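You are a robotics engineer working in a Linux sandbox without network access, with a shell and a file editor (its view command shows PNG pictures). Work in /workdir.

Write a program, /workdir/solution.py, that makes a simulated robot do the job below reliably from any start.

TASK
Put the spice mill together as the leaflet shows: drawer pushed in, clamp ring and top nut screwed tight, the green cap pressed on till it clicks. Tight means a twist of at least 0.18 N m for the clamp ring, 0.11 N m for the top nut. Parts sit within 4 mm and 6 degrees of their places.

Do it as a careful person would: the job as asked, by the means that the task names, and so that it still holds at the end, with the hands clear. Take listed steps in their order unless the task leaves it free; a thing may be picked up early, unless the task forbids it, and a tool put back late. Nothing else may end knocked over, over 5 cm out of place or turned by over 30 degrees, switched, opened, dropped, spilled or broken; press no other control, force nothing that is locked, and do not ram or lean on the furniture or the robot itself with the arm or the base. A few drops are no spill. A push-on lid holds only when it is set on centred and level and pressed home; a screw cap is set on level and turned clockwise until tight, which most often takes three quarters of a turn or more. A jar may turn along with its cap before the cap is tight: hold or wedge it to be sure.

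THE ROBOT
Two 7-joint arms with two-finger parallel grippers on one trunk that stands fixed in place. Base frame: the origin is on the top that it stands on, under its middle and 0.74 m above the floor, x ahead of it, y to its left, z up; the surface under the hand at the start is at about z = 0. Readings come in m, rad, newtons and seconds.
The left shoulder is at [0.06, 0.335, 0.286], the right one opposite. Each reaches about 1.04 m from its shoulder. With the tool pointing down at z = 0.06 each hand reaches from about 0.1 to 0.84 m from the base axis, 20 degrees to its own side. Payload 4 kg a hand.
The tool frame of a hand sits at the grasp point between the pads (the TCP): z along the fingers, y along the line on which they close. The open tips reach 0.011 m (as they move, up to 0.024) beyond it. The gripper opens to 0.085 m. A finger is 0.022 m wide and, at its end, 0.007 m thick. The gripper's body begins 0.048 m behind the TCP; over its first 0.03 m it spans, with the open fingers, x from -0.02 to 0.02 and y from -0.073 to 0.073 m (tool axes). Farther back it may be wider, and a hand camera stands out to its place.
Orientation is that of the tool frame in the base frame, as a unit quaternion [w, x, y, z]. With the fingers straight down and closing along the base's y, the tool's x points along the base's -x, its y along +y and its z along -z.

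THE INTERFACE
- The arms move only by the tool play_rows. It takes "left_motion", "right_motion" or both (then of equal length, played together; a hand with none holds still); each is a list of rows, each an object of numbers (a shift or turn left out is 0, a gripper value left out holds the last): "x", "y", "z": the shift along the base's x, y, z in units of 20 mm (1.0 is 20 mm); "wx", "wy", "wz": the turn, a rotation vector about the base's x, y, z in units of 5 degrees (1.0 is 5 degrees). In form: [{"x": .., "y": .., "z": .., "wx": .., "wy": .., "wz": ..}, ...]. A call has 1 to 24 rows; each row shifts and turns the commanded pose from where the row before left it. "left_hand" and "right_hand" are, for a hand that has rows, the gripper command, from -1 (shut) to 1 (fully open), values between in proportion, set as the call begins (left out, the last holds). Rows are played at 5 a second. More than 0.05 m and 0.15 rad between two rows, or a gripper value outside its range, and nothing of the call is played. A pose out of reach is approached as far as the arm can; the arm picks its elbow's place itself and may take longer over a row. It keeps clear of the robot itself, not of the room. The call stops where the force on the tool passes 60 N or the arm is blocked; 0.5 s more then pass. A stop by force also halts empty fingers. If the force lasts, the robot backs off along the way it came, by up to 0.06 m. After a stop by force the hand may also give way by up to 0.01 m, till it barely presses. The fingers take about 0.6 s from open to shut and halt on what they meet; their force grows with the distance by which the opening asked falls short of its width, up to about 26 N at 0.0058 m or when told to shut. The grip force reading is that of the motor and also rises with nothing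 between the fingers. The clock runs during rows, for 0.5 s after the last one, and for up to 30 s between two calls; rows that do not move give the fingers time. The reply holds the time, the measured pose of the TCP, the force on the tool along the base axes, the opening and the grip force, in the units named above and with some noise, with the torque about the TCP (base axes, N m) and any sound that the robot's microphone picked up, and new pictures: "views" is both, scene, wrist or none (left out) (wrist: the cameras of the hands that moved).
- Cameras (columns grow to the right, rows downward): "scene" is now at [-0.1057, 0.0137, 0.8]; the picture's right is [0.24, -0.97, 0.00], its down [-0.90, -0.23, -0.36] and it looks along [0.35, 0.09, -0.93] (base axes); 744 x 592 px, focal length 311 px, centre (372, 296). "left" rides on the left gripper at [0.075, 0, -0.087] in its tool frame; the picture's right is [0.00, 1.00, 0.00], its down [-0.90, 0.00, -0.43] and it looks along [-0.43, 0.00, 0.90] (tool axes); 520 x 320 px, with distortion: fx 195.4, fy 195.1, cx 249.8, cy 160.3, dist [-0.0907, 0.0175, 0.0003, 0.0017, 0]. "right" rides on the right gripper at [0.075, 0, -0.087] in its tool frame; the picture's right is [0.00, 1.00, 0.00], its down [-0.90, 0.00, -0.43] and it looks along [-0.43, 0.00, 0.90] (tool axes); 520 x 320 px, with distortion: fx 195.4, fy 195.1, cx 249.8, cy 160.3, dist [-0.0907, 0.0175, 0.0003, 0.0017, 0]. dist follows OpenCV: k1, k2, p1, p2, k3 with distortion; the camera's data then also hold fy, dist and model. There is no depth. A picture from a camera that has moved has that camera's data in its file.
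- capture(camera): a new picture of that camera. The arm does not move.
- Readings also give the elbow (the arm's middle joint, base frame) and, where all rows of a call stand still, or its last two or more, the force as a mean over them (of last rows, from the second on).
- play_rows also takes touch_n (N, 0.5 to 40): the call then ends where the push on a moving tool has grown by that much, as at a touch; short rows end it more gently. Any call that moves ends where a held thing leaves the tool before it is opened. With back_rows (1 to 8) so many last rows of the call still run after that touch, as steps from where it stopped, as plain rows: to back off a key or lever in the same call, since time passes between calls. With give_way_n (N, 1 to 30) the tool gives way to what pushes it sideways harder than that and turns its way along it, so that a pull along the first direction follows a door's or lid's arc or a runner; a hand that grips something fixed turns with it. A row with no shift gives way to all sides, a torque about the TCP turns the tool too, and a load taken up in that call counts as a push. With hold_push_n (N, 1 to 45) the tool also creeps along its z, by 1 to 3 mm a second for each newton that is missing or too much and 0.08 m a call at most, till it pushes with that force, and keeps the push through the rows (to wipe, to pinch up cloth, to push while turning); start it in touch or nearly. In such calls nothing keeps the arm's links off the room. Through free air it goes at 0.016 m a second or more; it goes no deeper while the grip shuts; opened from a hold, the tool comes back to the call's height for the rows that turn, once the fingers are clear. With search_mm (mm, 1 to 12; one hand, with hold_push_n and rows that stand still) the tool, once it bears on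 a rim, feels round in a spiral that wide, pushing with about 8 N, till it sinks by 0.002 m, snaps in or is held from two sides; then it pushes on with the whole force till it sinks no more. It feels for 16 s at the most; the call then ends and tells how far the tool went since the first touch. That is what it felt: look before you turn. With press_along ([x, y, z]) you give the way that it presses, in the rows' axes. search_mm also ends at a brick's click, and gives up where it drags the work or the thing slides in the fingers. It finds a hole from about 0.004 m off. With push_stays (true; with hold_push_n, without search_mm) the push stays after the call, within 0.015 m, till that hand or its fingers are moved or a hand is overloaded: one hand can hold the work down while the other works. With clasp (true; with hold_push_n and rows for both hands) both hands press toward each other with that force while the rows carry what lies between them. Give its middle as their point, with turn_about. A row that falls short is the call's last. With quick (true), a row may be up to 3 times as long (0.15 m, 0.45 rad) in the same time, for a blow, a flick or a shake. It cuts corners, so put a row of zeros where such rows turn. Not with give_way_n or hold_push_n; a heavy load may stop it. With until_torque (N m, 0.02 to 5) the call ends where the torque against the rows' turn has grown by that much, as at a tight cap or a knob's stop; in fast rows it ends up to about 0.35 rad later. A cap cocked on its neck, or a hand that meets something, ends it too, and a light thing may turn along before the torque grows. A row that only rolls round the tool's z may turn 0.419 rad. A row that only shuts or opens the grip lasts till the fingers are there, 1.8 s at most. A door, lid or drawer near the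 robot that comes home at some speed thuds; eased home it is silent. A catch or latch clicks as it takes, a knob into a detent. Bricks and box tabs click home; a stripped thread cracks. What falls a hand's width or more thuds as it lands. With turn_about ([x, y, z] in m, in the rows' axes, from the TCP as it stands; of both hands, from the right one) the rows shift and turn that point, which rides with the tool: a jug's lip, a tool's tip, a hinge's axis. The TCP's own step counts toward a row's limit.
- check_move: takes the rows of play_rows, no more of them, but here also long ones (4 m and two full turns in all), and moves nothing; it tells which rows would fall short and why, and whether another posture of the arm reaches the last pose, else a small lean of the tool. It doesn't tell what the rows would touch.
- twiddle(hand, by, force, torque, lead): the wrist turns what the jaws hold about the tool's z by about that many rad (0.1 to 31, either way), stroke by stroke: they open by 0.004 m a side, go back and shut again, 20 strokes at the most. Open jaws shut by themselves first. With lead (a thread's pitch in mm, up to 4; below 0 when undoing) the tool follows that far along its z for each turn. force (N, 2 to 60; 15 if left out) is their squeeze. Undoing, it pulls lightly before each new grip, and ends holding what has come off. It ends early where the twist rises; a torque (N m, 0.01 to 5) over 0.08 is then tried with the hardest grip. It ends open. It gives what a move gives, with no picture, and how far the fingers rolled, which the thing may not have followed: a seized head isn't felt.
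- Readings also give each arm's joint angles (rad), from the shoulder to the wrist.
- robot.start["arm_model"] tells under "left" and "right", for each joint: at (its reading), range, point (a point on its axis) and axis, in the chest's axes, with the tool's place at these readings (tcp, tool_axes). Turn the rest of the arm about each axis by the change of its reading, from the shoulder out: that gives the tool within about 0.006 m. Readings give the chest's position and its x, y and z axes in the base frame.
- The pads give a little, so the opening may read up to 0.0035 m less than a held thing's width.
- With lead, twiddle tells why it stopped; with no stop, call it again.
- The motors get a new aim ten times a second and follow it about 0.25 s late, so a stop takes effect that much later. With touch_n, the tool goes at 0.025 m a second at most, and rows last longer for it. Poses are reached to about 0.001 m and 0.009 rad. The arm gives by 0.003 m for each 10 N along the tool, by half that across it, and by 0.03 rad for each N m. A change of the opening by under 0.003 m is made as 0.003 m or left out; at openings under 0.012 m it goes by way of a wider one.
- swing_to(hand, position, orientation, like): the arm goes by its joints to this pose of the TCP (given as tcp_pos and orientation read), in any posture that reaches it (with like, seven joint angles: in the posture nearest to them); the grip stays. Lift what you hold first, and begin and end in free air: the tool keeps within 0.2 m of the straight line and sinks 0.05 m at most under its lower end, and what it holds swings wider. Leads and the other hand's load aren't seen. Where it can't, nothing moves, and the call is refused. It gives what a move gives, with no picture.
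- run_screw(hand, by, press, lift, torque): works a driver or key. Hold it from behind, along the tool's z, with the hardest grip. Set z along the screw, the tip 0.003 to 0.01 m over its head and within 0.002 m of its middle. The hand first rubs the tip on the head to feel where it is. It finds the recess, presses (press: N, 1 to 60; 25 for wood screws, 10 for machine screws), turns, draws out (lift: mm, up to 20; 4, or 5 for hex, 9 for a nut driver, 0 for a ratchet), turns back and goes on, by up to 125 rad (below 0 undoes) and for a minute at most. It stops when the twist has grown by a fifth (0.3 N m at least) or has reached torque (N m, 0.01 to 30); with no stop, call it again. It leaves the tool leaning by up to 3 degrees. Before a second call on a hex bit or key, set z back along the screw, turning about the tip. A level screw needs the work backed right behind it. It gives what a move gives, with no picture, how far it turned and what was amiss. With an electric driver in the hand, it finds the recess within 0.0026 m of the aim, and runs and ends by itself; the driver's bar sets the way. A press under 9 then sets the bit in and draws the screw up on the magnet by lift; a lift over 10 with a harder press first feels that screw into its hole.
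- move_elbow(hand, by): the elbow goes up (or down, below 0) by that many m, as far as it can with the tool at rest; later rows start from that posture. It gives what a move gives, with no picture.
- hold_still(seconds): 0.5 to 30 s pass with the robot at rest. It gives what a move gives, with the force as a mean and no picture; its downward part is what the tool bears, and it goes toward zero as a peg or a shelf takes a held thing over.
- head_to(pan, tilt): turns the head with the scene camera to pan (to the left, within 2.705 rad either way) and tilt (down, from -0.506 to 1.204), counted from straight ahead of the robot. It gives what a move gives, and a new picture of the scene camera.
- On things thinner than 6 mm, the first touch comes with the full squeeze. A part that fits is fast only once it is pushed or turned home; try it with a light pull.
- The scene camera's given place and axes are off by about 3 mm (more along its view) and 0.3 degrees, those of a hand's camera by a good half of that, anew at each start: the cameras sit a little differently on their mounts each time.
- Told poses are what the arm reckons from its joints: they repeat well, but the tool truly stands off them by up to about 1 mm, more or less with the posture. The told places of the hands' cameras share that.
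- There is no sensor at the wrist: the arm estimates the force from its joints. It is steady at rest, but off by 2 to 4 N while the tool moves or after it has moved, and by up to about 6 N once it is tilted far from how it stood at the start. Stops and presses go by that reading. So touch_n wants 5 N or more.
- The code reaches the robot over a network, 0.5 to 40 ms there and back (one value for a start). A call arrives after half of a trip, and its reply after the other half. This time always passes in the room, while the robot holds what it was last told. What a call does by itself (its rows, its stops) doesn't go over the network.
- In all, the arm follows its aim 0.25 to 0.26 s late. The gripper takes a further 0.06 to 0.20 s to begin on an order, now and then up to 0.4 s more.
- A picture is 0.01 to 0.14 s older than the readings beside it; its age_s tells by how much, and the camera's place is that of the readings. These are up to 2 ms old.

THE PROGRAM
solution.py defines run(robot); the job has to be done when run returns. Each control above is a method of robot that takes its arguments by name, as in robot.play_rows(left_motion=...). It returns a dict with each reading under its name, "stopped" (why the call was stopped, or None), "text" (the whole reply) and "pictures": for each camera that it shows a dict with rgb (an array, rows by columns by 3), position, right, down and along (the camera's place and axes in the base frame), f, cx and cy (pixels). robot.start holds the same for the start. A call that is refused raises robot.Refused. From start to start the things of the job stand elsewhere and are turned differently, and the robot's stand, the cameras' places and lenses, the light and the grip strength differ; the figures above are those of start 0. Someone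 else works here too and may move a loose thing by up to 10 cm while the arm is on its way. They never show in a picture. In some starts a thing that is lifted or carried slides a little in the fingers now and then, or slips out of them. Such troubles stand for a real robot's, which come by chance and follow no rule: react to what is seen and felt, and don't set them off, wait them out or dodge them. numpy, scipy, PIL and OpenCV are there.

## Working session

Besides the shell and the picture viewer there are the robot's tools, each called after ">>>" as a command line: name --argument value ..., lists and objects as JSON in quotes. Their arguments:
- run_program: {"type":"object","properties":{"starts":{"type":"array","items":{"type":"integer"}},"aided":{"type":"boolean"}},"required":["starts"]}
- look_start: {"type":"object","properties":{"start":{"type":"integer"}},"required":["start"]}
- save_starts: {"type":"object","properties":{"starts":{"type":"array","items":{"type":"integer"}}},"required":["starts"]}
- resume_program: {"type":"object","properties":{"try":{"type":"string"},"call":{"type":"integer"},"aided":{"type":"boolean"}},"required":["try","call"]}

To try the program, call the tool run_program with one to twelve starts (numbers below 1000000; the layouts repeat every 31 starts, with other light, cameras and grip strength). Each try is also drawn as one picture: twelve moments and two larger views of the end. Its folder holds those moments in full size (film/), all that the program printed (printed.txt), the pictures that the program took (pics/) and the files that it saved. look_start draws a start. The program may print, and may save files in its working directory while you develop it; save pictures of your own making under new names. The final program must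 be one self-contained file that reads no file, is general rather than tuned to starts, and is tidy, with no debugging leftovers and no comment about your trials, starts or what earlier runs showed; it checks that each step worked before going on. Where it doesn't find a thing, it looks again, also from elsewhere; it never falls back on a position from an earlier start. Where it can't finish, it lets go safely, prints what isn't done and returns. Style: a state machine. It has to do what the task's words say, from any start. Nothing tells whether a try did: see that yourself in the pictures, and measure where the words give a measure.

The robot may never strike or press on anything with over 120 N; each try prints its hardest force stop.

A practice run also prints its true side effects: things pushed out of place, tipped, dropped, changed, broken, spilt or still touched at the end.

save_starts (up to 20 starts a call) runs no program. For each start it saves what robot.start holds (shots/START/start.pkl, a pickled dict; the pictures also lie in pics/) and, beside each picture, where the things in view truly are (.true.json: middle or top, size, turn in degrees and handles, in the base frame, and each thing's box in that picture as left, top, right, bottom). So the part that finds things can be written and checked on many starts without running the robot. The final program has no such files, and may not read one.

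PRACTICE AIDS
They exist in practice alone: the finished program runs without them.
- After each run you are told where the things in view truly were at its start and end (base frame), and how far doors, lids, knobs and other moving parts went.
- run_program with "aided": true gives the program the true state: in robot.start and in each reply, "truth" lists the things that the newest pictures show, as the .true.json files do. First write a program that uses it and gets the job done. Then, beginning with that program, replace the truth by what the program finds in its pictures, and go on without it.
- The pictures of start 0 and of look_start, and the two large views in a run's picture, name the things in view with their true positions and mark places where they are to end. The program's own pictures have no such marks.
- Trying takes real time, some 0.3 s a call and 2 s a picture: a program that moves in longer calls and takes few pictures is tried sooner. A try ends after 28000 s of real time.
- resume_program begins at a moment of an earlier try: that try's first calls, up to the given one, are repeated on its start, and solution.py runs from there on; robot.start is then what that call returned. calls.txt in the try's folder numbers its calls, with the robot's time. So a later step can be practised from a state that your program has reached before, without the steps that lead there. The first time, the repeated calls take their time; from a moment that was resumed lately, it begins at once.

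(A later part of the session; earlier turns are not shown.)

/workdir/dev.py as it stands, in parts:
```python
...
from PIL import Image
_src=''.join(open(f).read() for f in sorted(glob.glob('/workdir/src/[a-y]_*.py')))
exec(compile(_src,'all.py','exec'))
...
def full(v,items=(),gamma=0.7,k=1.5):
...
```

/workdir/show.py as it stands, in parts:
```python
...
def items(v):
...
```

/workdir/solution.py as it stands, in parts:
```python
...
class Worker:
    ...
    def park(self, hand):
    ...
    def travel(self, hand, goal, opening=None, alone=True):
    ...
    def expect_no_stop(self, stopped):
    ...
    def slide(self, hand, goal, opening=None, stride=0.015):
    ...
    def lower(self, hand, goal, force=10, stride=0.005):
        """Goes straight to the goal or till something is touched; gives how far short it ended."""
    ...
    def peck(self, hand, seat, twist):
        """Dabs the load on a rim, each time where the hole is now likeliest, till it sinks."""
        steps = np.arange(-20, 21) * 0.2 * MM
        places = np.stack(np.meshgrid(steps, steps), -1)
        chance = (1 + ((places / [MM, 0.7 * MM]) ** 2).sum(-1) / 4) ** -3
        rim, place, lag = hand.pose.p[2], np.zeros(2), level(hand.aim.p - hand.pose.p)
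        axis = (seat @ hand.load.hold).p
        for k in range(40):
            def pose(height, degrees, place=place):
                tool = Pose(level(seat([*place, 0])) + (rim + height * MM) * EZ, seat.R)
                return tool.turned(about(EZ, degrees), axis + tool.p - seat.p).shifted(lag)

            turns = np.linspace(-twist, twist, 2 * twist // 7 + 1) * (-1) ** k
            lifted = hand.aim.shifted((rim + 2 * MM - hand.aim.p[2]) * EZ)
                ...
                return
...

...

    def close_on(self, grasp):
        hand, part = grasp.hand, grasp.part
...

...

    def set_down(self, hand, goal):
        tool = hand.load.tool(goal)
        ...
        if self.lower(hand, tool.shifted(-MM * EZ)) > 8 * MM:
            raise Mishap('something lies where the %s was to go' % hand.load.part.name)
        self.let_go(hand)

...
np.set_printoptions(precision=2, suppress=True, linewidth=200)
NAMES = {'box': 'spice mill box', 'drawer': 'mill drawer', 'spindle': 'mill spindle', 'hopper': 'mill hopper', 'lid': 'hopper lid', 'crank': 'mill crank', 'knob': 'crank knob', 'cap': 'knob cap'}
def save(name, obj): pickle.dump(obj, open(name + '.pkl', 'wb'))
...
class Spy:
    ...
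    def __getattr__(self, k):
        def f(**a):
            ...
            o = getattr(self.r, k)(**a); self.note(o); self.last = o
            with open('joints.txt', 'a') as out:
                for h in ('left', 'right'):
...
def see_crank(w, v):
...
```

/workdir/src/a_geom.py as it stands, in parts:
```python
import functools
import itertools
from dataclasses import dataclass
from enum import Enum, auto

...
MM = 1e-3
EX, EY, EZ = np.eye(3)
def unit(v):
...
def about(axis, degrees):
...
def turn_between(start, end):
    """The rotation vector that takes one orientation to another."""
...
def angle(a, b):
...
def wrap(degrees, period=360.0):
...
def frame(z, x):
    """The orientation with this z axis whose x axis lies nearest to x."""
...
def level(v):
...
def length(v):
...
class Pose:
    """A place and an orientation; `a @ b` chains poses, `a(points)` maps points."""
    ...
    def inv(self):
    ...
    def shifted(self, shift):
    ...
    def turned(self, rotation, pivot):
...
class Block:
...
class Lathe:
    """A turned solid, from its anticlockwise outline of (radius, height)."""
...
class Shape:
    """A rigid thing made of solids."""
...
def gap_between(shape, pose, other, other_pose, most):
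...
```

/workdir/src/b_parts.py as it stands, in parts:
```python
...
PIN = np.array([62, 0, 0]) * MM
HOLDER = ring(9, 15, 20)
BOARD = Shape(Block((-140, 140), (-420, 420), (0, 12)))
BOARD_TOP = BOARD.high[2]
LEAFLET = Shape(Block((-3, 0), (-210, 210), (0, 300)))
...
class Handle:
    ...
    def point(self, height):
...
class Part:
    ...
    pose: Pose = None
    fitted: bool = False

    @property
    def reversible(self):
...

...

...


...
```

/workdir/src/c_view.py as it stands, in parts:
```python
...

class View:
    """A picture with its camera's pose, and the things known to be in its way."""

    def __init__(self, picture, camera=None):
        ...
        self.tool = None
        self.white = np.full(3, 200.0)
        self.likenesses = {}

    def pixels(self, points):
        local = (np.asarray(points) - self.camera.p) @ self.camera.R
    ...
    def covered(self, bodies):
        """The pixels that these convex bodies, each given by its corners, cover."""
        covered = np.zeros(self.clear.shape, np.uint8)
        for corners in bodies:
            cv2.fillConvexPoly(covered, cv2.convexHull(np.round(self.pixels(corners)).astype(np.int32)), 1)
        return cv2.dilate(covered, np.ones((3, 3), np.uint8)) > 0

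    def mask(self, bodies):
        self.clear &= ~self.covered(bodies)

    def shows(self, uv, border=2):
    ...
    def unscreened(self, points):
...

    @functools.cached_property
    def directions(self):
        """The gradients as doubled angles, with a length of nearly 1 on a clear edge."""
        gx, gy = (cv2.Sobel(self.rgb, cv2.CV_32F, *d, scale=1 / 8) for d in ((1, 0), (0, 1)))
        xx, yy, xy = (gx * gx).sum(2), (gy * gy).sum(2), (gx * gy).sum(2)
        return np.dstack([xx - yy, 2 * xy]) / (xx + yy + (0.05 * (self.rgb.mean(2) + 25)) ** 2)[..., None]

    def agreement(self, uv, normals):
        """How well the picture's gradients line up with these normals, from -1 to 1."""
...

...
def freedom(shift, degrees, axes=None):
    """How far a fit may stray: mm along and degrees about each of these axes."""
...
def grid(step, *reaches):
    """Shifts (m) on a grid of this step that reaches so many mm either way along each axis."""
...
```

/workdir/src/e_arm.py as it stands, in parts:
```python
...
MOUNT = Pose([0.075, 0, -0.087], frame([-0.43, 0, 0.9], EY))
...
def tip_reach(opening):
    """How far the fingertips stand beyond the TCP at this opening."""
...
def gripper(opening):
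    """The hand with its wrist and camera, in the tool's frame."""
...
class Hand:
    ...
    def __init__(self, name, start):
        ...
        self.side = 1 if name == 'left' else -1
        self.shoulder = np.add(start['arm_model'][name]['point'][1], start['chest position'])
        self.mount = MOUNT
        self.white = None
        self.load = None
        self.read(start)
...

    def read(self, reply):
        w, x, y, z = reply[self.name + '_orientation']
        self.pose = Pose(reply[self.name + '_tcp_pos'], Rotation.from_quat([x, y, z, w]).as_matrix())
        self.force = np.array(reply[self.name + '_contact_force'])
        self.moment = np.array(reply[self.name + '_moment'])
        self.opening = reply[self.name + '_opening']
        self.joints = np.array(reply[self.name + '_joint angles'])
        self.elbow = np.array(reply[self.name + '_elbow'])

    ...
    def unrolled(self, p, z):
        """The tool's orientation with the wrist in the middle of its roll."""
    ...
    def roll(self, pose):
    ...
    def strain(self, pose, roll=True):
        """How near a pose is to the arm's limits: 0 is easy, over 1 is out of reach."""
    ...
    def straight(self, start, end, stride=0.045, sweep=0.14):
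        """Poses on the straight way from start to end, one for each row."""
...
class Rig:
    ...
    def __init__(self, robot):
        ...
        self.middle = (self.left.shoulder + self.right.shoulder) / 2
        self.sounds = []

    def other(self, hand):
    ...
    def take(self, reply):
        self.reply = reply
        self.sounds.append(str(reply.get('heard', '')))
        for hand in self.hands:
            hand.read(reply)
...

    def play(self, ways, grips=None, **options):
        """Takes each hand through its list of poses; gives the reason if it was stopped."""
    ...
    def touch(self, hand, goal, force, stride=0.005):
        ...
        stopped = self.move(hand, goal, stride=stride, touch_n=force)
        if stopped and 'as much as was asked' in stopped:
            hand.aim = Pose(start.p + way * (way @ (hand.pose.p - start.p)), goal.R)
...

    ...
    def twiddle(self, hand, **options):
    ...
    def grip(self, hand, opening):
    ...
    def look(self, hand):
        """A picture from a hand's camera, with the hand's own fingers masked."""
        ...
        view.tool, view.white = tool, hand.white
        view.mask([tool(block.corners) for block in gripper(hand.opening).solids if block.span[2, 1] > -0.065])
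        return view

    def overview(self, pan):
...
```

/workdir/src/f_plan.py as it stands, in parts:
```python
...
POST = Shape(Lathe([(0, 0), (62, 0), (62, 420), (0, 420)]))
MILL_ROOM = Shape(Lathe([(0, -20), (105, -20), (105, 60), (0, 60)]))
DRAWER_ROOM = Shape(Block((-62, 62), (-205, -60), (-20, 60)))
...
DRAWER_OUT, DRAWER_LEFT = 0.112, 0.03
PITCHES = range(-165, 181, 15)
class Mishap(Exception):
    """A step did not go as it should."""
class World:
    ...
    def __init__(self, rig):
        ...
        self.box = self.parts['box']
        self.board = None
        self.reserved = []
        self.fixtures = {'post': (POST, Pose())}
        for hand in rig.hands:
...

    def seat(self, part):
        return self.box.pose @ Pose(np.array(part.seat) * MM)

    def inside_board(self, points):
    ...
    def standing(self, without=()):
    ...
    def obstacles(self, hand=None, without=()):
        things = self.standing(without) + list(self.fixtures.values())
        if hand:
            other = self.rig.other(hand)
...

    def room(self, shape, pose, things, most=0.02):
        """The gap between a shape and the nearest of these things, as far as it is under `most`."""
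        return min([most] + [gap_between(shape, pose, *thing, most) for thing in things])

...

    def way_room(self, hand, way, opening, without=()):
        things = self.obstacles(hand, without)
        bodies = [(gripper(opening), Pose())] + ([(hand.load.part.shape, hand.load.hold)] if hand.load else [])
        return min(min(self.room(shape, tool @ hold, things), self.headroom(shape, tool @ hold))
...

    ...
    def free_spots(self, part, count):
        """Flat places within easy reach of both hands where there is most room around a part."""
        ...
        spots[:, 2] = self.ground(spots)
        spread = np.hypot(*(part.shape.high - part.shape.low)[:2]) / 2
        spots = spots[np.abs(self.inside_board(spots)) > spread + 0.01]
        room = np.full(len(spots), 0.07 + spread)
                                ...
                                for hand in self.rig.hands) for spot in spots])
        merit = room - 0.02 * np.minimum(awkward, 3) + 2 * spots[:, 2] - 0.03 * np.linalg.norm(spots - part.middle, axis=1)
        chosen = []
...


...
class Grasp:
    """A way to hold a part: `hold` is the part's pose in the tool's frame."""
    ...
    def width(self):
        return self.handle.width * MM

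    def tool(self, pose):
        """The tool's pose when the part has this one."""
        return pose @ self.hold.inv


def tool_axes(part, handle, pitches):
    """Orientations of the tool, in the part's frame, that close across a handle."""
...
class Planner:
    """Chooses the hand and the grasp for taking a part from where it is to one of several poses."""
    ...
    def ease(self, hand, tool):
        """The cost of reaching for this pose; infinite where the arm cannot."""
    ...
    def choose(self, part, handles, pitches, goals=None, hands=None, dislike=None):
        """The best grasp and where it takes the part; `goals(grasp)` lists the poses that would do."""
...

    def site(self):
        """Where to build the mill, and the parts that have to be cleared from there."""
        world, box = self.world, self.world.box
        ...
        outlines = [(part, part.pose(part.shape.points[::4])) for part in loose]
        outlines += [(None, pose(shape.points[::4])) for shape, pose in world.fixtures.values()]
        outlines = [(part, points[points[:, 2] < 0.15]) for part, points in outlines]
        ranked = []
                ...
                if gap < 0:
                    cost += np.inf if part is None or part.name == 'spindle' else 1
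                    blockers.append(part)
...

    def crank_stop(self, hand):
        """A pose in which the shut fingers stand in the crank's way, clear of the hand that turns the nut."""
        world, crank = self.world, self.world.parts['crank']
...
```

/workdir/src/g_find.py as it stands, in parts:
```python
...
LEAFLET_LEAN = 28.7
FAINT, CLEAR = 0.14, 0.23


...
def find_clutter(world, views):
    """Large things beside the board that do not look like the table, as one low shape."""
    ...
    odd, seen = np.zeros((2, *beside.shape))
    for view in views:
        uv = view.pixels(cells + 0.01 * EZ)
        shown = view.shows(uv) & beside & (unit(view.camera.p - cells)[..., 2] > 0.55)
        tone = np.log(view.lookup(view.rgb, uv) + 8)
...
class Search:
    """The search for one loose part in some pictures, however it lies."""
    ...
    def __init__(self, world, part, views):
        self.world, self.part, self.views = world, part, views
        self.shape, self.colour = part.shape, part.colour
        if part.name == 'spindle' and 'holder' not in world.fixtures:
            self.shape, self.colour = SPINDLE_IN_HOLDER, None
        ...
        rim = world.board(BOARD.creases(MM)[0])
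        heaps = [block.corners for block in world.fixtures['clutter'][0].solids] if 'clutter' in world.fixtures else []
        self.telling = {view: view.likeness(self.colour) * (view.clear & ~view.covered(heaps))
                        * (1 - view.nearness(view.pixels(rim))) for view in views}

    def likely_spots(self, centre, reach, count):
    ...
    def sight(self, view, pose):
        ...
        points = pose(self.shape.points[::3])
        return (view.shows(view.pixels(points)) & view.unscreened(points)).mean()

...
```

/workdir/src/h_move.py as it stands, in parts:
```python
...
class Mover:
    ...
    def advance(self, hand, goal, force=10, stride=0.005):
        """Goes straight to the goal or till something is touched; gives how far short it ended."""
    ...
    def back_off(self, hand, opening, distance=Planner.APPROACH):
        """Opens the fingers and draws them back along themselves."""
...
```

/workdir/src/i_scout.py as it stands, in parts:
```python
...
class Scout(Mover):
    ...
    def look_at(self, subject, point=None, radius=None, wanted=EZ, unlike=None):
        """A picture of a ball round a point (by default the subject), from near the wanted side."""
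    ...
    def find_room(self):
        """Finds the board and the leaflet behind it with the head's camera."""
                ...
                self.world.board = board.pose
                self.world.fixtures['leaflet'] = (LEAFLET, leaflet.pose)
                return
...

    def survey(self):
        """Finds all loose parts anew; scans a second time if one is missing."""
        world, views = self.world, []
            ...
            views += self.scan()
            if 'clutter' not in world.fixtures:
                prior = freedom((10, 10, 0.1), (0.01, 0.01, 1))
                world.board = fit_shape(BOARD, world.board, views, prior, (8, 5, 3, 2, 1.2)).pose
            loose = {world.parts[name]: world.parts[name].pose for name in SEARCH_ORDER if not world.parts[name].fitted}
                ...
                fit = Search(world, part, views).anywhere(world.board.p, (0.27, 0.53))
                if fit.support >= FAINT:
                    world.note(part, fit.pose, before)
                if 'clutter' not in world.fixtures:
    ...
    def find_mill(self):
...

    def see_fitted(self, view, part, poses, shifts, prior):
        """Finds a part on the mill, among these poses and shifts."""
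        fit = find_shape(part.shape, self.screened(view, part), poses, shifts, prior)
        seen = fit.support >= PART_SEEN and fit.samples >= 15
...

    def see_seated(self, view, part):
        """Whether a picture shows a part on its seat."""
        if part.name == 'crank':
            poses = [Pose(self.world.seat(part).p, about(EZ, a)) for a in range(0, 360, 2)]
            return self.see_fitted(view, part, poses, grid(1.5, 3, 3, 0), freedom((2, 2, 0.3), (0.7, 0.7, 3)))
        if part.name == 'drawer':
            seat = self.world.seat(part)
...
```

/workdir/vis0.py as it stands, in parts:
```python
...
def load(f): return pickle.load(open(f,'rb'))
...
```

```bash
cd /workdir; python3 - <<'E'
def sub(path, *pairs):
    s=open(path).read()
    for a,b in pairs:
        assert s.count(a)==1,(path,a,s.count(a))
        s=s.replace(a,b)
    open(path,'w').write(s)
open('/workdir/sub.py','w').write('''def sub(path, *pairs):
    s=open(path).read()
    for a,b in pairs:
        assert s.count(a)==1,(path,a,s.count(a))
        s=s.replace(a,b)
    open(path,'w').write(s)
''')
sub('src/a_geom.py',("import functools\n","import copy\nimport functools\n"))
sub('src/e_arm.py',("        self.sounds = []\n","        self.snaps = 0\n"),("        self.sounds.append(str(reply.get('heard', '')))\n","        self.snaps += 'snap' in reply['text']\n"))
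sub('src/c_view.py',("""        for corners in bodies:
            cv2.fillConvexPoly(covered, cv2.convexHull(np.round(self.pixels(corners)).astype(np.int32)), 1)
""","""        for corners in bodies:
            ahead = corners[(corners - self.camera.p) @ self.camera.z > 0.01]
            if len(ahead) > 2:
                cv2.fillConvexPoly(covered, cv2.convexHull(np.round(self.pixels(ahead)).astype(np.int32)), 1)
"""),
("""    def mask(self, bodies):
        self.clear &= ~self.covered(bodies)
""","""    def masked(self, bodies):
        \"\"\"This picture without what the bodies cover.\"\"\"
        view = copy.copy(self)
        view.clear, view.screens = self.clear & ~self.covered(bodies), []
        return view
"""),
("""        self.likenesses = {}
""","""        self.likenesses = {}
        self.directions = edge_directions(self.rgb)
"""),
("""    @functools.cached_property
    def directions(self):
        \"\"\"The gradients as doubled angles, with a length of nearly 1 on a clear edge.\"\"\"
        gx, gy = (cv2.Sobel(self.rgb, cv2.CV_32F, *d, scale=1 / 8) for d in ((1, 0), (0, 1)))
        xx, yy, xy = (gx * gx).sum(2), (gy * gy).sum(2), (gx * gy).sum(2)
        return np.dstack([xx - yy, 2 * xy]) / (xx + yy + (0.05 * (self.rgb.mean(2) + 25)) ** 2)[..., None]

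""",""),
("""class View:
""","""def edge_directions(rgb):
    \"\"\"A picture's gradients as doubled angles, with a length of nearly 1 on a clear edge.\"\"\"
    gx, gy = (cv2.Sobel(rgb, cv2.CV_32F, *d, scale=1 / 8) for d in ((1, 0), (0, 1)))
    xx, yy, xy = (gx * gx).sum(2), (gy * gy).sum(2), (gx * gy).sum(2)
    return np.dstack([xx - yy, 2 * xy]) / (xx + yy + (0.05 * (rgb.mean(2) + 25)) ** 2)[..., None]


class View:
"""),("        self.white = np.full(3, 200.0)\n","        self.white = None\n"))
sub('src/e_arm.py',("""        view.mask([tool(block.corners) for block in gripper(hand.opening).solids if block.span[2, 1] > -0.065])
        return view
""","""        return view.masked([tool(block.corners) for block in gripper(hand.opening).solids if block.span[2, 1] > -0.065])
"""))
sub('src/g_find.py',("FAINT, CLEAR = 0.14, 0.23\n","FAINT, CLEAR, PLAIN = 0.14, 0.23, 0.4\nPART_SEEN, MILL_SEEN = 0.3, 0.42\n"),
("""        self.world, self.part, self.views = world, part, views
""","""        self.world, self.part = world, part
        others = world.silhouettes(without=part)
        self.views = [view.masked(others) for view in views]
"""),
("part.name == 'spindle' and 'holder' not in world.fixtures","part is world.in_holder"),
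("""        heaps = [block.corners for block in world.fixtures['clutter'][0].solids] if 'clutter' in world.fixtures else []
""","""        heaps = [block.corners for block in world.clutter.solids] if world.clutter else []
"""),
("for view in views}\n","for view in self.views}\n"),
("""    for view in views:
        uv = view.pixels(cells + 0.01 * EZ)
""","""    others = world.silhouettes()
    for view in views:
        uv = view.pixels(cells + 0.01 * EZ)
"""),("shown = view.shows(uv) & beside","shown = view.masked(others).shows(uv) & beside"),
("return (view.shows(view.pixels(points)) & view.unscreened(points)).mean()","return view.shows(view.pixels(points)).mean()"))
sub('src/i_scout.py',("""            if 'clutter' not in world.fixtures:
                prior""","""            if not world.box.fitted:
                prior"""),
("""                if 'clutter' not in world.fixtures:
                    world.fixtures['clutter'] = (find_clutter(world, views), Pose())
""","""                if part is world.box and world.clutter is None:
                    world.clutter = find_clutter(world, views)
"""))
sub('src/f_plan.py',("""MILL_ROOM =""","""POST_CORE = Shape(Lathe([(0, 0), (48, 0), (48, 300), (0, 300)]))
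MILL_ROOM ="""),
("""        self.board = None
        self.reserved = []
""","""        self.in_holder = self.parts['spindle']
        self.board = Pose()
        self.clutter = None
        self.reserved = []
"""),
("""    def seat(self, part):
        return self.box.pose @ Pose(np.array(part.seat) * MM)
""","""    def fitted(self):
        return [part for part in self.parts.values() if part.fitted]

    def note(self, part, pose, before=None):
        \"\"\"Records where a loose part lies; of poses that look alike, the upright one or that nearest to `before`.\"\"\"
        if part is self.box and before:
            pose = pose @ Pose(R=about(EZ, 90 * round(wrap(before.yaw - pose.yaw) / 90)))
        if part.reversible and pose.tilt > 90:
            pose = pose.turned(about(pose.R[:, 0], 180), pose(part.shape.middle))
        part.pose = pose
        if part is self.in_holder:
            self.fixtures['holder'] = (HOLDER, pose)

    def move_mill(self, pose):
        \"\"\"Records a new pose of the box, with all that is on it.\"\"\"
        change = pose @ self.box.pose.inv
        for part in self.fitted():
            part.pose = change @ part.pose
        self.box.pose = pose

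    def mill_top(self):
        return max([BOARD_TOP] + [part.pose(part.shape.points)[:, 2].max() for part in self.fitted()])

    def seat(self, part):
        \"\"\"A part's place on the mill; over the lid it goes by the lid's bore or the crank's pin as they were seen.\"\"\"
        seat = self.box.pose @ Pose(np.array(part.seat) * MM)
        lid, crank = self.parts['lid'], self.parts['crank']
        if part.seat[0] and crank.fitted:
            seat.p[:2] = crank.pose(PIN)[:2]
        elif part.seat[2] > lid.seat[2] and lid.fitted:
            seat.p[:2] = lid.pose.p[:2]
        return seat
"""),
("""        things = self.standing(without) + list(self.fixtures.values())
""","""        things = self.standing(without) + list(self.fixtures.values()) + [(self.clutter, Pose())] * bool(self.clutter)
"""),
("""    def room(self, shape, pose, things, most=0.02):
""","""    def silhouettes(self, without=None):
        \"\"\"The points of each known thing that cannot be the one looked for.\"\"\"
        fixtures = [thing for name, thing in self.fixtures.items() if name != 'holder' or without is not self.in_holder]
        return [pose((POST_CORE if shape is POST else shape).points) for shape, pose in self.standing([without]) + fixtures]

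    def room(self, shape, pose, things, most=0.02):
"""),
("""    def way_room(self, hand, way, opening, without=()):
        things = self.obstacles(hand, without)
""","""    def way_room(self, hand, way, opening, alone=False):
        \"\"\"The least gap round a hand and its load on a way; `alone` leaves the other hand out.\"\"\"
        things = self.obstacles(None if alone else hand)
"""),
("""        spread = np.hypot(*(part.shape.high - part.shape.low)[:2]) / 2
""","""        spread = np.linalg.norm(level(part.shape.points - part.shape.middle), axis=1).max()
"""),
("""        merit = room - 0.02""","""        spots, room, awkward = (values[room > spread + 6 * MM] for values in (spots, room, awkward))
        merit = room - 0.02"""),
("""        outlines += [(None, pose(shape.points[::4])) for shape, pose in world.fixtures.values()]
""","""        outlines += [(None, pose(shape.points[::4])) for shape, pose in world.obstacles(without=world.parts.values())]
"""),("np.inf if part is None or part.name == 'spindle' else 1","np.inf if part is None else 1"),
("""        return self.handle.width * MM

""","""        return self.handle.width * MM

    @property
    def held(self):
        \"\"\"Whether the fingers stand as far apart as the handle is wide.\"\"\"
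        return max(1.5 * MM, self.width - 4 * MM) < self.hand.opening < self.width + 2.5 * MM

"""),
("""    def crank_stop(self, hand):
""","""    def spin(self, grasp):
        \"\"\"The turn of a round part on its seat that leaves the hand at ease, its camera toward the mill's axis.\"\"\"
        seat = self.world.seat(grasp.part)
        inward = level(self.world.box.pose.p - seat.p)

        def cost(R):
            tool = grasp.tool(Pose(seat.p, R))
            facing = angle(tool.R[:, 0], inward) / 90 if grasp.part.seat[0] else 0
            return grasp.hand.strain(tool) + abs(grasp.hand.roll(tool)) / 150 + facing

        return min((about(EZ, a) for a in range(0, 360, 15)), key=cost)

    def drawer_push(self, out):
        \"\"\"The hand and the pose in which its shut fingers stand before the drawer's knob, that far out.\"\"\"
        tools = [self.world.box.pose @ Pose([0, -0.094 - out, 0.022 + tip_reach(0)], frame(-EZ, side * EX))
                 for side in (1, -1)]
        return min(itertools.product(self.world.rig.hands, tools), key=lambda option: self.ease(*option))

    def crank_way(self, degrees):
        \"\"\"The hand and the poses in which its fingers, either side of the knob, lead the crank round so far.\"\"\"
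        world, knob = self.world, self.world.parts['knob']
        crank, handle = world.parts['crank'], knob.handles[0]
        hub = world.seat(crank).p
        height = world.seat(knob).p[2] - hub[2] + handle.low * MM + tip_reach(handle.width * MM)
        yaws = crank.pose.yaw + np.linspace(0, degrees, int(abs(degrees) / 5) + 2)
        ways = [[Pose(hub, about(EZ, yaw)) @ Pose(PIN + height * EZ, frame(-EZ, side * EX)) for yaw in yaws]
                for side in (1, -1)]
        cost, hand, way = min(((max(self.ease(hand, tool) for tool in way), hand, way)
                               for hand in world.rig.hands for way in ways), key=lambda option: option[0])
        return (hand, way) if np.isfinite(cost) or abs(degrees) < 20 else self.crank_way(degrees / 2)

    def crank_stop(self, hand):
"""))
E
cat > src/j_fit.py <<'E'


# ----------------------------------------------------------------------------
# Handling parts and fitting them (heights of a fit are given in mm above the seat)
# ----------------------------------------------------------------------------

THREAD_TRAVEL = 6
LIFT = 0.035


class Fitter(Scout):
    """Takes parts, moves them and puts them on the mill."""

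    def __init__(self, robot):
        super().__init__(robot)
        self.doubts = []

    # ---- taking and setting down ----

    def close_on(self, grasp):
        """Closes a hand on a part; draws it back again if the part is not there."""
        hand, part = grasp.hand, grasp.part
        tool = grasp.tool(part.pose)
        self.travel(hand, tool.shifted(-Planner.APPROACH * tool.z), grasp.opening)
        if self.advance(hand, tool) < 2.5 * MM and not self.rig.grip(hand, 0) and grasp.held:
            grasp.hold = grasp.hold.shifted(((hand.pose.inv @ part.pose).p - grasp.hold.p) * [1, 0, 1])
            return True
        self.back_off(hand, grasp.opening)
        return False

    def lift(self, grasp):
        grasp.hand.load = grasp
        if grasp.part is self.world.in_holder:
            self.world.in_holder = None
        self.slide(grasp.hand, grasp.hand.aim.shifted(LIFT * EZ))

    def see_hold(self, grasp, view):
        """Corrects how a part sits in the fingers, from a picture of it."""
        part, hold = grasp.part, grasp.hold
        spin = 0.1 if part.round else 2
        prior = freedom(3, (4, 4, spin)) if grasp.handle.width < 7 else freedom((2, 0.3, 0.2), (0.1, 0.1, spin))
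        fit = find_shape(part.shape, view.masked([]), [hold], grid(1, 8, 0, 0), prior, view.tool)
        if fit.support >= FAINT:
            grasp.hold = fit.pose
        return fit

    def pick(self, part, goals=None):
        """Lifts a part in a grasp that it can be fitted with; stands it on a free spot first where that is needed."""
        for _ in range(7):
            self.inspect(part)
            grasp = None
            if part.pose.tilt < 2 or part is self.world.in_holder:
                grasp, _ = self.planner.choose(part, part.fitting_handles, [0], goals)
            if grasp is None:
                self.restage(part)
            elif self.close_on(grasp):
                self.see_hold(grasp, self.look(grasp.hand, part))
                self.lift(grasp)
                return grasp
        raise Mishap('the %s cannot be picked up' % part.name)

    def set_down(self, hand, goal):
        grasp = hand.load
        tool = grasp.tool(goal)
        self.travel(hand, tool.shifted(0.02 * EZ))
        if self.advance(hand, tool.shifted(-2 * MM * EZ), 7, 3 * MM) > 12 * MM:
            raise Mishap('something lies where the %s was to go' % grasp.part.name)
        hand.load = None
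        self.world.note(grasp.part, goal)
        self.back_off(hand, grasp.opening)

    def move_part(self, part, goals):
        """Moves a part to one of the poses that `goals(grasp)` lists; clears a neighbour if there is no room."""
        for _ in range(4):
            grasp, goal = self.planner.choose(part, part.handles, PITCHES, goals)
            if grasp is None:
                self.clear_round(part)
            elif self.close_on(grasp):
                self.lift(grasp)
                self.set_down(grasp.hand, goal)
                return
            self.inspect(part)
        raise Mishap('the %s cannot be moved' % part.name)

    def clear_round(self, part):
        """Moves the nearest loose part that can be taken away from this one."""
        world = self.world
        gaps = {other: gap_between(part.shape, part.pose, other.shape, other.pose, 0.06) for other in world.parts.values()
                if other.pose and not other.fitted and other not in (part, world.box, world.in_holder)}
        for other in sorted((other for other in gaps if gaps[other] < 0.06), key=gaps.get):
            self.inspect(other)
            grasp, goal = self.planner.choose(other, other.handles, PITCHES, self.planner.stagings(other))
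            if grasp and self.close_on(grasp):
                self.lift(grasp)
                self.set_down(grasp.hand, goal)
                return
        raise Mishap('no grasp gets at the ' + part.name)

    def restage(self, part):
        self.move_part(part, self.planner.stagings(part))

    def put_back(self, hand):
        """Takes what a hand holds clear of the mill and sets it down."""
        grasp, world = hand.load, self.world
        part = grasp.part
        part.pose = hand.pose @ grasp.hold
        if world.box.pose and length(level(part.middle - world.box.pose.p)) < 0.12:
            rise = world.mill_top() + 0.015 - part.pose(part.shape.points)[:, 2].min()
            self.slide(hand, hand.aim.shifted(max(rise, 0.01) * EZ), stride=0.008)
        if part.name == 'spindle':
            holder = world.fixtures['holder'][1]
            del world.fixtures['holder']
            world.in_holder = part
            goals = [(0, Pose(holder.p, about(EZ, yaw))) for yaw in range(0, 360, 30)]
        else:
            goals = self.planner.stagings(part)(grasp)
        goal = self.planner.easiest(grasp, goals)
        if goal is None:
            raise Mishap('there is no room to set the %s down' % part.name)
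        self.set_down(hand, goal)

    def withdraw(self):
        """Empties both hands safely and parks them."""
        for hand in sorted(self.rig.hands, key=lambda hand: hand.load is not None):
            if hand.load and not hand.load.held:
                hand.load.part.pose, hand.load = None, None
            if hand.load:
                self.put_back(hand)
            elif self.world.way_room(hand, [hand.pose], hand.opening) < 0.02:
                self.back_off(hand, hand.opening + 8 * MM)
            self.park(hand)

    # ---- the box and its drawer ----

    def place_box(self):
        """Has the box stand flat where both hands can work on it, and measures the cameras against it."""
        world, box = self.world, self.world.box
        self.inspect(box)
        self.find_front()
        site, blockers = self.planner.site()
        world.reserved = [(MILL_ROOM, site), (DRAWER_ROOM, site)]
        for part in blockers:
            self.inspect(part)
            self.restage(part)
        if site is not box.pose:
            self.move_part(box, lambda grasp: [(0, site)])
        for hand in self.rig.hands:
            self.calibrate(hand)
        box.fitted = True

    def insert_drawer(self):
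        """Sets the drawer most of the way into the box."""
        world, drawer = self.world, self.world.parts['drawer']

        def before_box(out, rise=4 * MM):
            return world.seat(drawer) @ Pose([0, -out, rise])

        grasp = self.pick(drawer, lambda grasp: [(0, before_box(DRAWER_OUT))])
        hand = grasp.hand
        for _ in range(3):
            self.hover(grasp, lambda: grasp.tool(before_box(DRAWER_OUT, 0.07)))
            self.hover(grasp, lambda: grasp.tool(before_box(DRAWER_OUT)))
            start = grasp.tool(before_box(DRAWER_OUT))
            self.slide(hand, start)
            self.advance(hand, grasp.tool(before_box(DRAWER_LEFT)))
            self.see_mill(self.look(hand))
            if length(hand.pose(grasp.hold.p) - before_box(DRAWER_LEFT).p) < 0.012:
                drawer.pose, drawer.fitted, hand.load = before_box(DRAWER_LEFT, 0), True, None
                self.back_off(hand, grasp.opening)
                return
            self.slide(hand, start)
        world.box.fitted = False
        raise Mishap('the drawer does not go into the box')

    def drawer_gap(self):
        """How far the drawer stands out."""
        world, drawer, view = self.world, self.world.parts['drawer'], None
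        for _ in range(3):
            box = world.box.pose
            view = self.look_at(drawer, box([0, -0.05, 0.04]), 0.06, EZ - 0.7 * box.R[:, 1], view)
            if self.see_mill(view) and self.see_seated(view, drawer):
                return -world.seat(drawer).inv(drawer.pose.p)[1]
        raise Mishap('the drawer is not to be seen')

    def push_drawer(self):
        """Pushes the drawer home by its knob."""
        for _ in range(4):
            gap = self.drawer_gap()
            if gap < 1.5 * MM:
                self.world.reserved = [(MILL_ROOM, self.world.box.pose)]
                return
            hand, start = self.planner.drawer_push(gap + 0.012)
            inward = self.world.box.pose.R[:, 1]
            self.travel(hand, start.shifted(0.03 * EZ), 0)
            if self.advance(hand, start) < 3 * MM:
                self.slide(hand, start.shifted((gap + 0.0135) * inward), stride=0.004)
                self.slide(hand, hand.aim.shifted(-0.015 * inward))
            self.back_off(hand, 0)
        raise Mishap('the drawer does not shut')

    # ---- parts that go on from above ----

    def hover(self, grasp, place):
        """Holds a part at `place()`, which goes by the mill, and sees both from there."""
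        world, hand = self.world, grasp.hand
        for _ in range(4):
            self.travel(hand, place())
            if not grasp.held:
                raise Mishap('the %s slipped out of the fingers' % grasp.part.name)
            view = self.look(hand)
            if self.see_mill(view):
                for part in (world.parts['lid'], world.parts['crank']):
                    if part.fitted:
                        self.see_seated(view, part)
                self.see_hold(grasp, view)
                if length(place().p - hand.aim.p) < 0.012:
                    return
            else:
                self.find_mill()
        raise Mishap('the mill does not stay in sight')

    def aim(self, grasp, entry):
        """Brings a part just over where it first may touch the mill; gives the tool's pose with the part seated."""
        world, hand, spin = self.world, grasp.hand, self.planner.spin(grasp)

        def seated():
            return grasp.tool(Pose(world.seat(grasp.part).p, spin))

        self.hover(grasp, lambda: lookout(seated(), entry))
        for height in (entry + 12, entry + 4):
            self.slide(hand, seated().shifted(height * MM * EZ))
        return seated()

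    def put_on(self, part, entry, slack=3, rest=0, twist=0):
        """Lowers a part till it bears within `slack` of `rest`; gives the hand, which still holds it."""
        grasp = self.pick(part)
        hand = grasp.hand
        for _ in range(3):
            seated = self.aim(grasp, entry)
            if self.feel_in(hand, seated.shifted(rest * MM * EZ), slack * MM, twist):
                return hand
            self.slide(hand, hand.aim.shifted((seated.p[2] + (entry + 12) * MM - hand.aim.p[2]) * EZ), stride=0.008)
        raise Mishap('the %s does not go on' % part.name)

    def feel_in(self, hand, goal, slack, twist):
        """Lowers the load till it bears near the goal, and feels round for the hole wherever it bears earlier."""
        beyond = 4 * MM
        for _ in range(8):
            short = self.advance(hand, Pose([*hand.aim.p[:2], goal.p[2] - beyond], hand.aim.R), 5, 1.5 * MM) - beyond
            if short < MM - beyond:
                before = self.world.box.pose
                return self.see_mill(self.look(hand)) and length(self.world.box.pose.p - before.p) < 3 * MM
            if short < slack:
                return True
            if not self.peck(hand, goal, twist):
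                break
        return False

    def peck(self, hand, seat, twist):
        """Dabs the load on a rim, each time where the hole is now likeliest, till it sinks."""
        steps = np.arange(-20, 21) * 0.2 * MM
        places = np.stack(np.meshgrid(steps, steps), -1)
        chance = (1 + ((places / [MM, 0.7 * MM]) ** 2).sum(-1) / 4) ** -3
        rim, place, lag = hand.pose.p[2], np.zeros(2), level(hand.aim.p - hand.pose.p)
        axis = (seat @ hand.load.hold).p

        def pose(height, degrees):
            tool = Pose(level(seat([*place, 0])) + (rim + height * MM) * EZ, seat.R)
            return tool.turned(about(EZ, degrees), axis + tool.p - seat.p).shifted(lag)

        for k in range(30):
            turns = np.linspace(-twist, twist, 2 * twist // 7 + 1) * (-1) ** k
            lifted = hand.aim.shifted((rim + 2 * MM - hand.aim.p[2]) * EZ)
            way = [lifted] * 2 + hand.straight(lifted, pose(2.5, turns[0])) + [pose(2.5, turns[0]), pose(-0.5, turns[0])]
            expect_no_stop(self.rig.play({hand: way + [pose(-2.5, degrees) for degrees in turns]}))
            if hand.pose.p[2] < rim - 1.5 * MM:
                return True
            lagging = level(hand.aim.p - hand.pose.p)
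            tried = place + (seat.R.T @ (lag - lagging))[:2]
            lag = (lag + lagging) / 2
            chance *= 1 - 0.9 * np.exp(-(np.linalg.norm(places - tried, axis=-1) / (0.55 * MM)) ** 4)
            place = places.reshape(-1, 2)[np.argmax(ndimage.gaussian_filter(chance, 1.8))]
        return False

    def settle(self, hand):
        """Counts what a hand holds as seated on the mill."""
        grasp, hand.load = hand.load, None
        grasp.part.pose = Pose(self.world.seat(grasp.part).p, about(EZ, (hand.pose @ grasp.hold).yaw))
        grasp.part.fitted = True
        return grasp

    def leave(self, hand, part, opening):
        """Lets go of a part on the mill and makes sure by sight that it stays there."""
        world = self.world
        self.back_off(hand, opening, 0.03)
        self.travel(hand, lookout(hand.aim, max(0.0, world.mill_top() - hand.aim.p[2]) / MM + 20))
        view = self.look(hand)
        for _ in range(2):
            if self.see_mill(view) and self.see_seated(view, part):
                return
            view = self.look_at(part, radius=0.06, unlike=view)
        seat, part.pose, part.fitted = part.pose, None, False
        self.survey(CLEAR)
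        if part.pose:
            raise Mishap('the %s came off the mill' % part.name)
        part.pose, part.fitted = seat, True
        self.doubts.append('the %s was felt to go on, but could not be seen on its seat' % part.name)

    def fit(self, part, **heights):
        hand = self.put_on(part, **heights)
        self.leave(hand, part, self.settle(hand).opening)

    def press_on(self, part, entry):
        """Presses a part home till it clicks."""
        grasp = self.pick(part)
        hand = grasp.hand
        for _ in range(4):
            seated, snaps = self.aim(grasp, entry), self.rig.snaps
            for force in (12, 18):
                self.advance(hand, seated.shifted(-8 * MM * EZ), force, MM)
                if self.rig.snaps > snaps:
                    self.leave(hand, part, self.settle(hand).opening)
                    return
            self.slide(hand, seated.shifted((entry + 12) * MM * EZ), stride=0.005)
        raise Mishap('the %s does not click' % part.name)

    # ---- screwing ----

    def reach_for(self, part):
        """Sets a hand's open fingers round a part on the mill's axis."""
        self.find_mill()
        handle = part.handles[0]
        p = self.world.seat(part)(handle.point(handle.low + 3)) + tip_reach(handle.width * MM) * EZ
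        hand = min(self.rig.hands, key=lambda hand: length(hand.shoulder - p))
        tool = Pose(p, hand.unrolled(p, -EZ))
        self.travel(hand, tool.shifted(Planner.APPROACH * EZ), (handle.width + 14) * MM)
        if self.advance(hand, tool) > 3 * MM:
            raise Mishap('the fingers do not get round the ' + part.name)
        return hand

    def stop_crank(self, hand):
        """Puts the other hand's shut fingers in the crank's way, so that the spindle cannot turn along."""
        other = self.rig.other(hand)
        self.see_seated(self.look(hand), self.world.parts['crank'])
        tool = self.planner.crank_stop(other)
        self.travel(other, tool.shifted(-Planner.APPROACH * tool.z), 0, alone=False)
        self.slide(other, tool, stride=0.008)

    def tighten(self, part, lead, torque):
        """Screws a part down till the twist has twice reached this torque at the end of its thread."""
        hand = next((hand for hand in self.rig.hands if hand.load), None)
        if hand:
            self.settle(hand)
        else:
            hand = self.reach_for(part)
        other, axis = self.rig.other(hand), hand.pose.p
        braced = self.world.parts['crank'].fitted
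        if braced:
            self.stop_crank(hand)
        thread, tight = 2 * np.pi * THREAD_TRAVEL / lead, 0
        while tight < 2:
            if part.screwed > 2 * thread + 9:
                raise Mishap('the %s does not get tight' % part.name)
            reply = self.rig.twiddle(hand, by=3 if tight else 9, force=20, torque=torque, lead=lead)
            part.screwed += abs(reply['fingers rolled'])
            if reply['stopped'] and 'torque asked' not in reply['stopped']:
                raise Mishap(reply['stopped'])
            tight = tight + 1 if reply['stopped'] else 0
            self.slide(hand, Pose([*axis[:2], hand.aim.p[2]], frame(-EZ, hand.aim.R[:, 0])))
        if braced:
            self.back_off(other, 0)
        if part.screwed < 0.7 * thread:
            raise Mishap('the %s jams on its thread' % part.name)
        self.leave(hand, part, (part.handles[0].width + 14) * MM)

    # ---- the crank's place ----

    def crank_error(self):
        """How far the crank has to turn to point as the leaflet shows it."""
        world, crank, view = self.world, self.world.parts['crank'], None
        for _ in range(3):
            view = self.look_at(crank, world.seat(crank).p, 0.07, unlike=view)
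            if self.see_mill(view) and self.see_crank(view):
                return wrap(world.box.pose.yaw - crank.pose.yaw)
        raise Mishap('the crank is not to be seen')

    def turn_crank(self):
        """Leads the crank round by its knob, loosely between the fingers, and centres it by shutting them."""
        width = self.world.parts['knob'].handles[0].width * MM
        for _ in range(5):
            error = self.crank_error()
            if abs(error) < 2:
                return
            hand, way = self.planner.crank_way(error)
            self.travel(hand, way[0].shifted(Planner.APPROACH * EZ), width + 0.012)
            if self.advance(hand, way[0]) < 3 * MM:
                expect_no_stop(self.rig.play({hand: way}, {hand: width + 4 * MM}))
                expect_no_stop(self.rig.grip(hand, width - MM))
                self.world.turn_crank(way[-1].yaw - way[0].yaw)
            self.back_off(hand, width + 0.012)
        raise Mishap('the crank does not stay in its place')


def lookout(tool, height):
    """A pose from which the hand's camera sees what was between the fingers, from 30 mm over this height."""
    return tool.shifted((height + 30) * MM * EZ - 0.035 * unit(level(tool.R[:, 0])))
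E
cat > src/k_job.py <<'E'


# ----------------------------------------------------------------------------
# The job
# ----------------------------------------------------------------------------

MOST_MISHAPS_IN_A_STATE, MOST_MISHAPS = 5, 14


class State(Enum):
    SURVEY = 'find the parts'
    BOX = 'stand the box ready'
    DRAWER = 'put the drawer in'
    PUSH_DRAWER = 'push the drawer home'
    BURR_RING = 'put the burr ring in'
    CLAMP_RING = 'set the clamp ring on'
    TIGHTEN_CLAMP_RING = 'screw the clamp ring tight'
    SPINDLE = 'put the spindle in'
    HOPPER = 'put the hopper on'
    LID = 'put the lid on'
    THRUST_WASHER = 'put the thrust washer on'
    CRANK = 'put the crank on'
    LOCK_COLLAR = 'put the lock collar on'
    TOP_NUT = 'set the top nut on'
    TIGHTEN_TOP_NUT = 'screw the top nut tight'
    KNOB = 'put the knob on'
    CAP = 'press the cap on'
    TURN_CRANK = 'turn the crank to its place'
    CHECK = 'check the finished mill'
    RECOVER = 'recover'
    DONE = 'done'
    FAILED = 'failed'


class Job(Fitter):
    """The state machine. A state that meets a mishap leads to RECOVER, which goes back to the first open step."""

    def __init__(self, robot):
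        super().__init__(robot)
        self.errors = (Mishap, robot.Refused)
        self.steps = {
            State.SURVEY: self.find_everything,
            State.BOX: self.place_box,
            State.DRAWER: self.insert_drawer,
            State.PUSH_DRAWER: self.push_drawer,
            State.BURR_RING: lambda: self.fit(self.part_of(State.BURR_RING), entry=16, rest=8),
            State.CLAMP_RING: lambda: self.put_on(self.part_of(State.CLAMP_RING), entry=12, rest=THREAD_TRAVEL),
            State.TIGHTEN_CLAMP_RING: lambda: self.tighten(self.part_of(State.CLAMP_RING), lead=2, torque=0.28),
            State.SPINDLE: lambda: self.fit(self.part_of(State.SPINDLE), entry=36, slack=6),
            State.HOPPER: lambda: self.fit(self.part_of(State.HOPPER), entry=105),
            State.LID: lambda: self.fit(self.part_of(State.LID), entry=60),
            State.THRUST_WASHER: lambda: self.fit(self.part_of(State.THRUST_WASHER), entry=36, slack=5),
            State.CRANK: lambda: self.fit(self.part_of(State.CRANK), entry=27, slack=7, twist=32),
            State.LOCK_COLLAR: lambda: self.fit(self.part_of(State.LOCK_COLLAR), entry=16, slack=8),
            State.TOP_NUT: lambda: self.put_on(self.part_of(State.TOP_NUT), entry=12, rest=THREAD_TRAVEL),
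            State.TIGHTEN_TOP_NUT: lambda: self.tighten(self.part_of(State.TOP_NUT), lead=1, torque=0.17),
            State.KNOB: lambda: self.fit(self.part_of(State.KNOB), entry=36, slack=20),
            State.CAP: lambda: self.press_on(self.part_of(State.CAP), entry=10),
            State.TURN_CRANK: self.turn_crank,
            State.CHECK: self.check,
        }
        self.open = list(self.steps)
        self.mishaps = dict.fromkeys(State, 0)

    def part_of(self, state):
        """The part that a state puts on, if any."""
        return self.world.parts.get(state.name.lower().replace('_', ' '))

    def find_everything(self):
        for hand in self.rig.hands:
            self.park(hand)
        self.find_room()
        self.survey()

    def check(self):
        if self.drawer_gap() > 3.5 * MM:
            self.doubts.append('the drawer has not stayed shut')
        self.withdraw()

    def recover(self):
        """Frees the hands, reopens the steps of parts that are not on the mill, and finds the loose parts again."""
        self.withdraw()
        undone = [state for state in self.steps if self.part_of(state) and not self.part_of(state).fitted]
        self.open = [state for state in self.steps if state in self.open or state in undone]
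        if State.SURVEY not in self.open:
            self.survey()

    def next_state(self, state):
        """Does what a state asks for and gives the state that follows."""
        try:
            if state is State.RECOVER:
                self.recover()
            else:
                self.steps[state]()
                self.open.remove(state)
            return self.open[0] if self.open else State.DONE
        except self.errors as error:
            print('Mishap (%s): %s' % (state.value, error))
            self.mishaps[state] += 1
            spent = self.mishaps[state] >= MOST_MISHAPS_IN_A_STATE or sum(self.mishaps.values()) >= MOST_MISHAPS
            return State.FAILED if spent else State.RECOVER

    def give_up(self):
        try:
            self.withdraw()
        except self.errors as error:
            print('The hands could not be cleared: %s' % error)
        print('Not done: ' + '; '.join(state.value for state in self.open))

    def run(self):
        state = State.SURVEY
        while state not in (State.DONE, State.FAILED):
            state = self.next_state(state)
        if state is State.FAILED:
            self.give_up()
        else:
            print('The mill is put together.')
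        for doubt in self.doubts:
            print('Unsure: ' + doubt)


def run(robot):
    Job(robot).run()
E
python3 - <<'E'
import sys; sys.path.insert(0,'/workdir')
from sub import sub
sub('src/b_parts.py',("    fitted: bool = False\n","    fitted: bool = False\n    screwed: float = 0.0\n"))
sub('src/a_geom.py',("from enum import Enum, auto","from enum import Enum"))
sub('src/f_plan.py',("""    def mill_top(self):
""","""    def turn_crank(self, degrees):
        \"\"\"Records a turn of the crank, with the knob and the cap on it.\"\"\"
        hub = self.parts['crank'].pose.p
        for part in self.fitted():
            if part.name == 'crank' or part.seat[0]:
                part.pose = part.pose.turned(about(EZ, degrees), hub)

    def mill_top(self):
"""),
("""    def site(self):
""","""    def easiest(self, grasp, goals):
        \"\"\"Of these poses with their costs, the best one for setting down what is held.\"\"\"
        costs = [(cost + self.ease(grasp.hand, grasp.tool(goal)), goal) for cost, goal in goals]
        return next((goal for cost, goal in sorted(costs, key=lambda option: option[0])
                     if np.isfinite(cost) and self.room(grasp, goal) > -MM), None)

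    def stagings(self, part):
        \"\"\"For any grasp, poses of a part on free spots: upright, or else on its side.\"\"\"
        shape, box, tilt = part.shape, self.world.box, part.pose.tilt
        spots = self.world.free_spots(part, 5)

        def goals(grasp):
            stances = [(0, np.eye(3))] if tilt < 115 else []
            if tilt > 60:
                stances.append((3 * len(stances), about(grasp.hold.R[1], -90 * np.sign(grasp.pitch))))
            found = []
            for cost, R in stances:
                lean = angle(R @ grasp.hold.R[2], -EZ)
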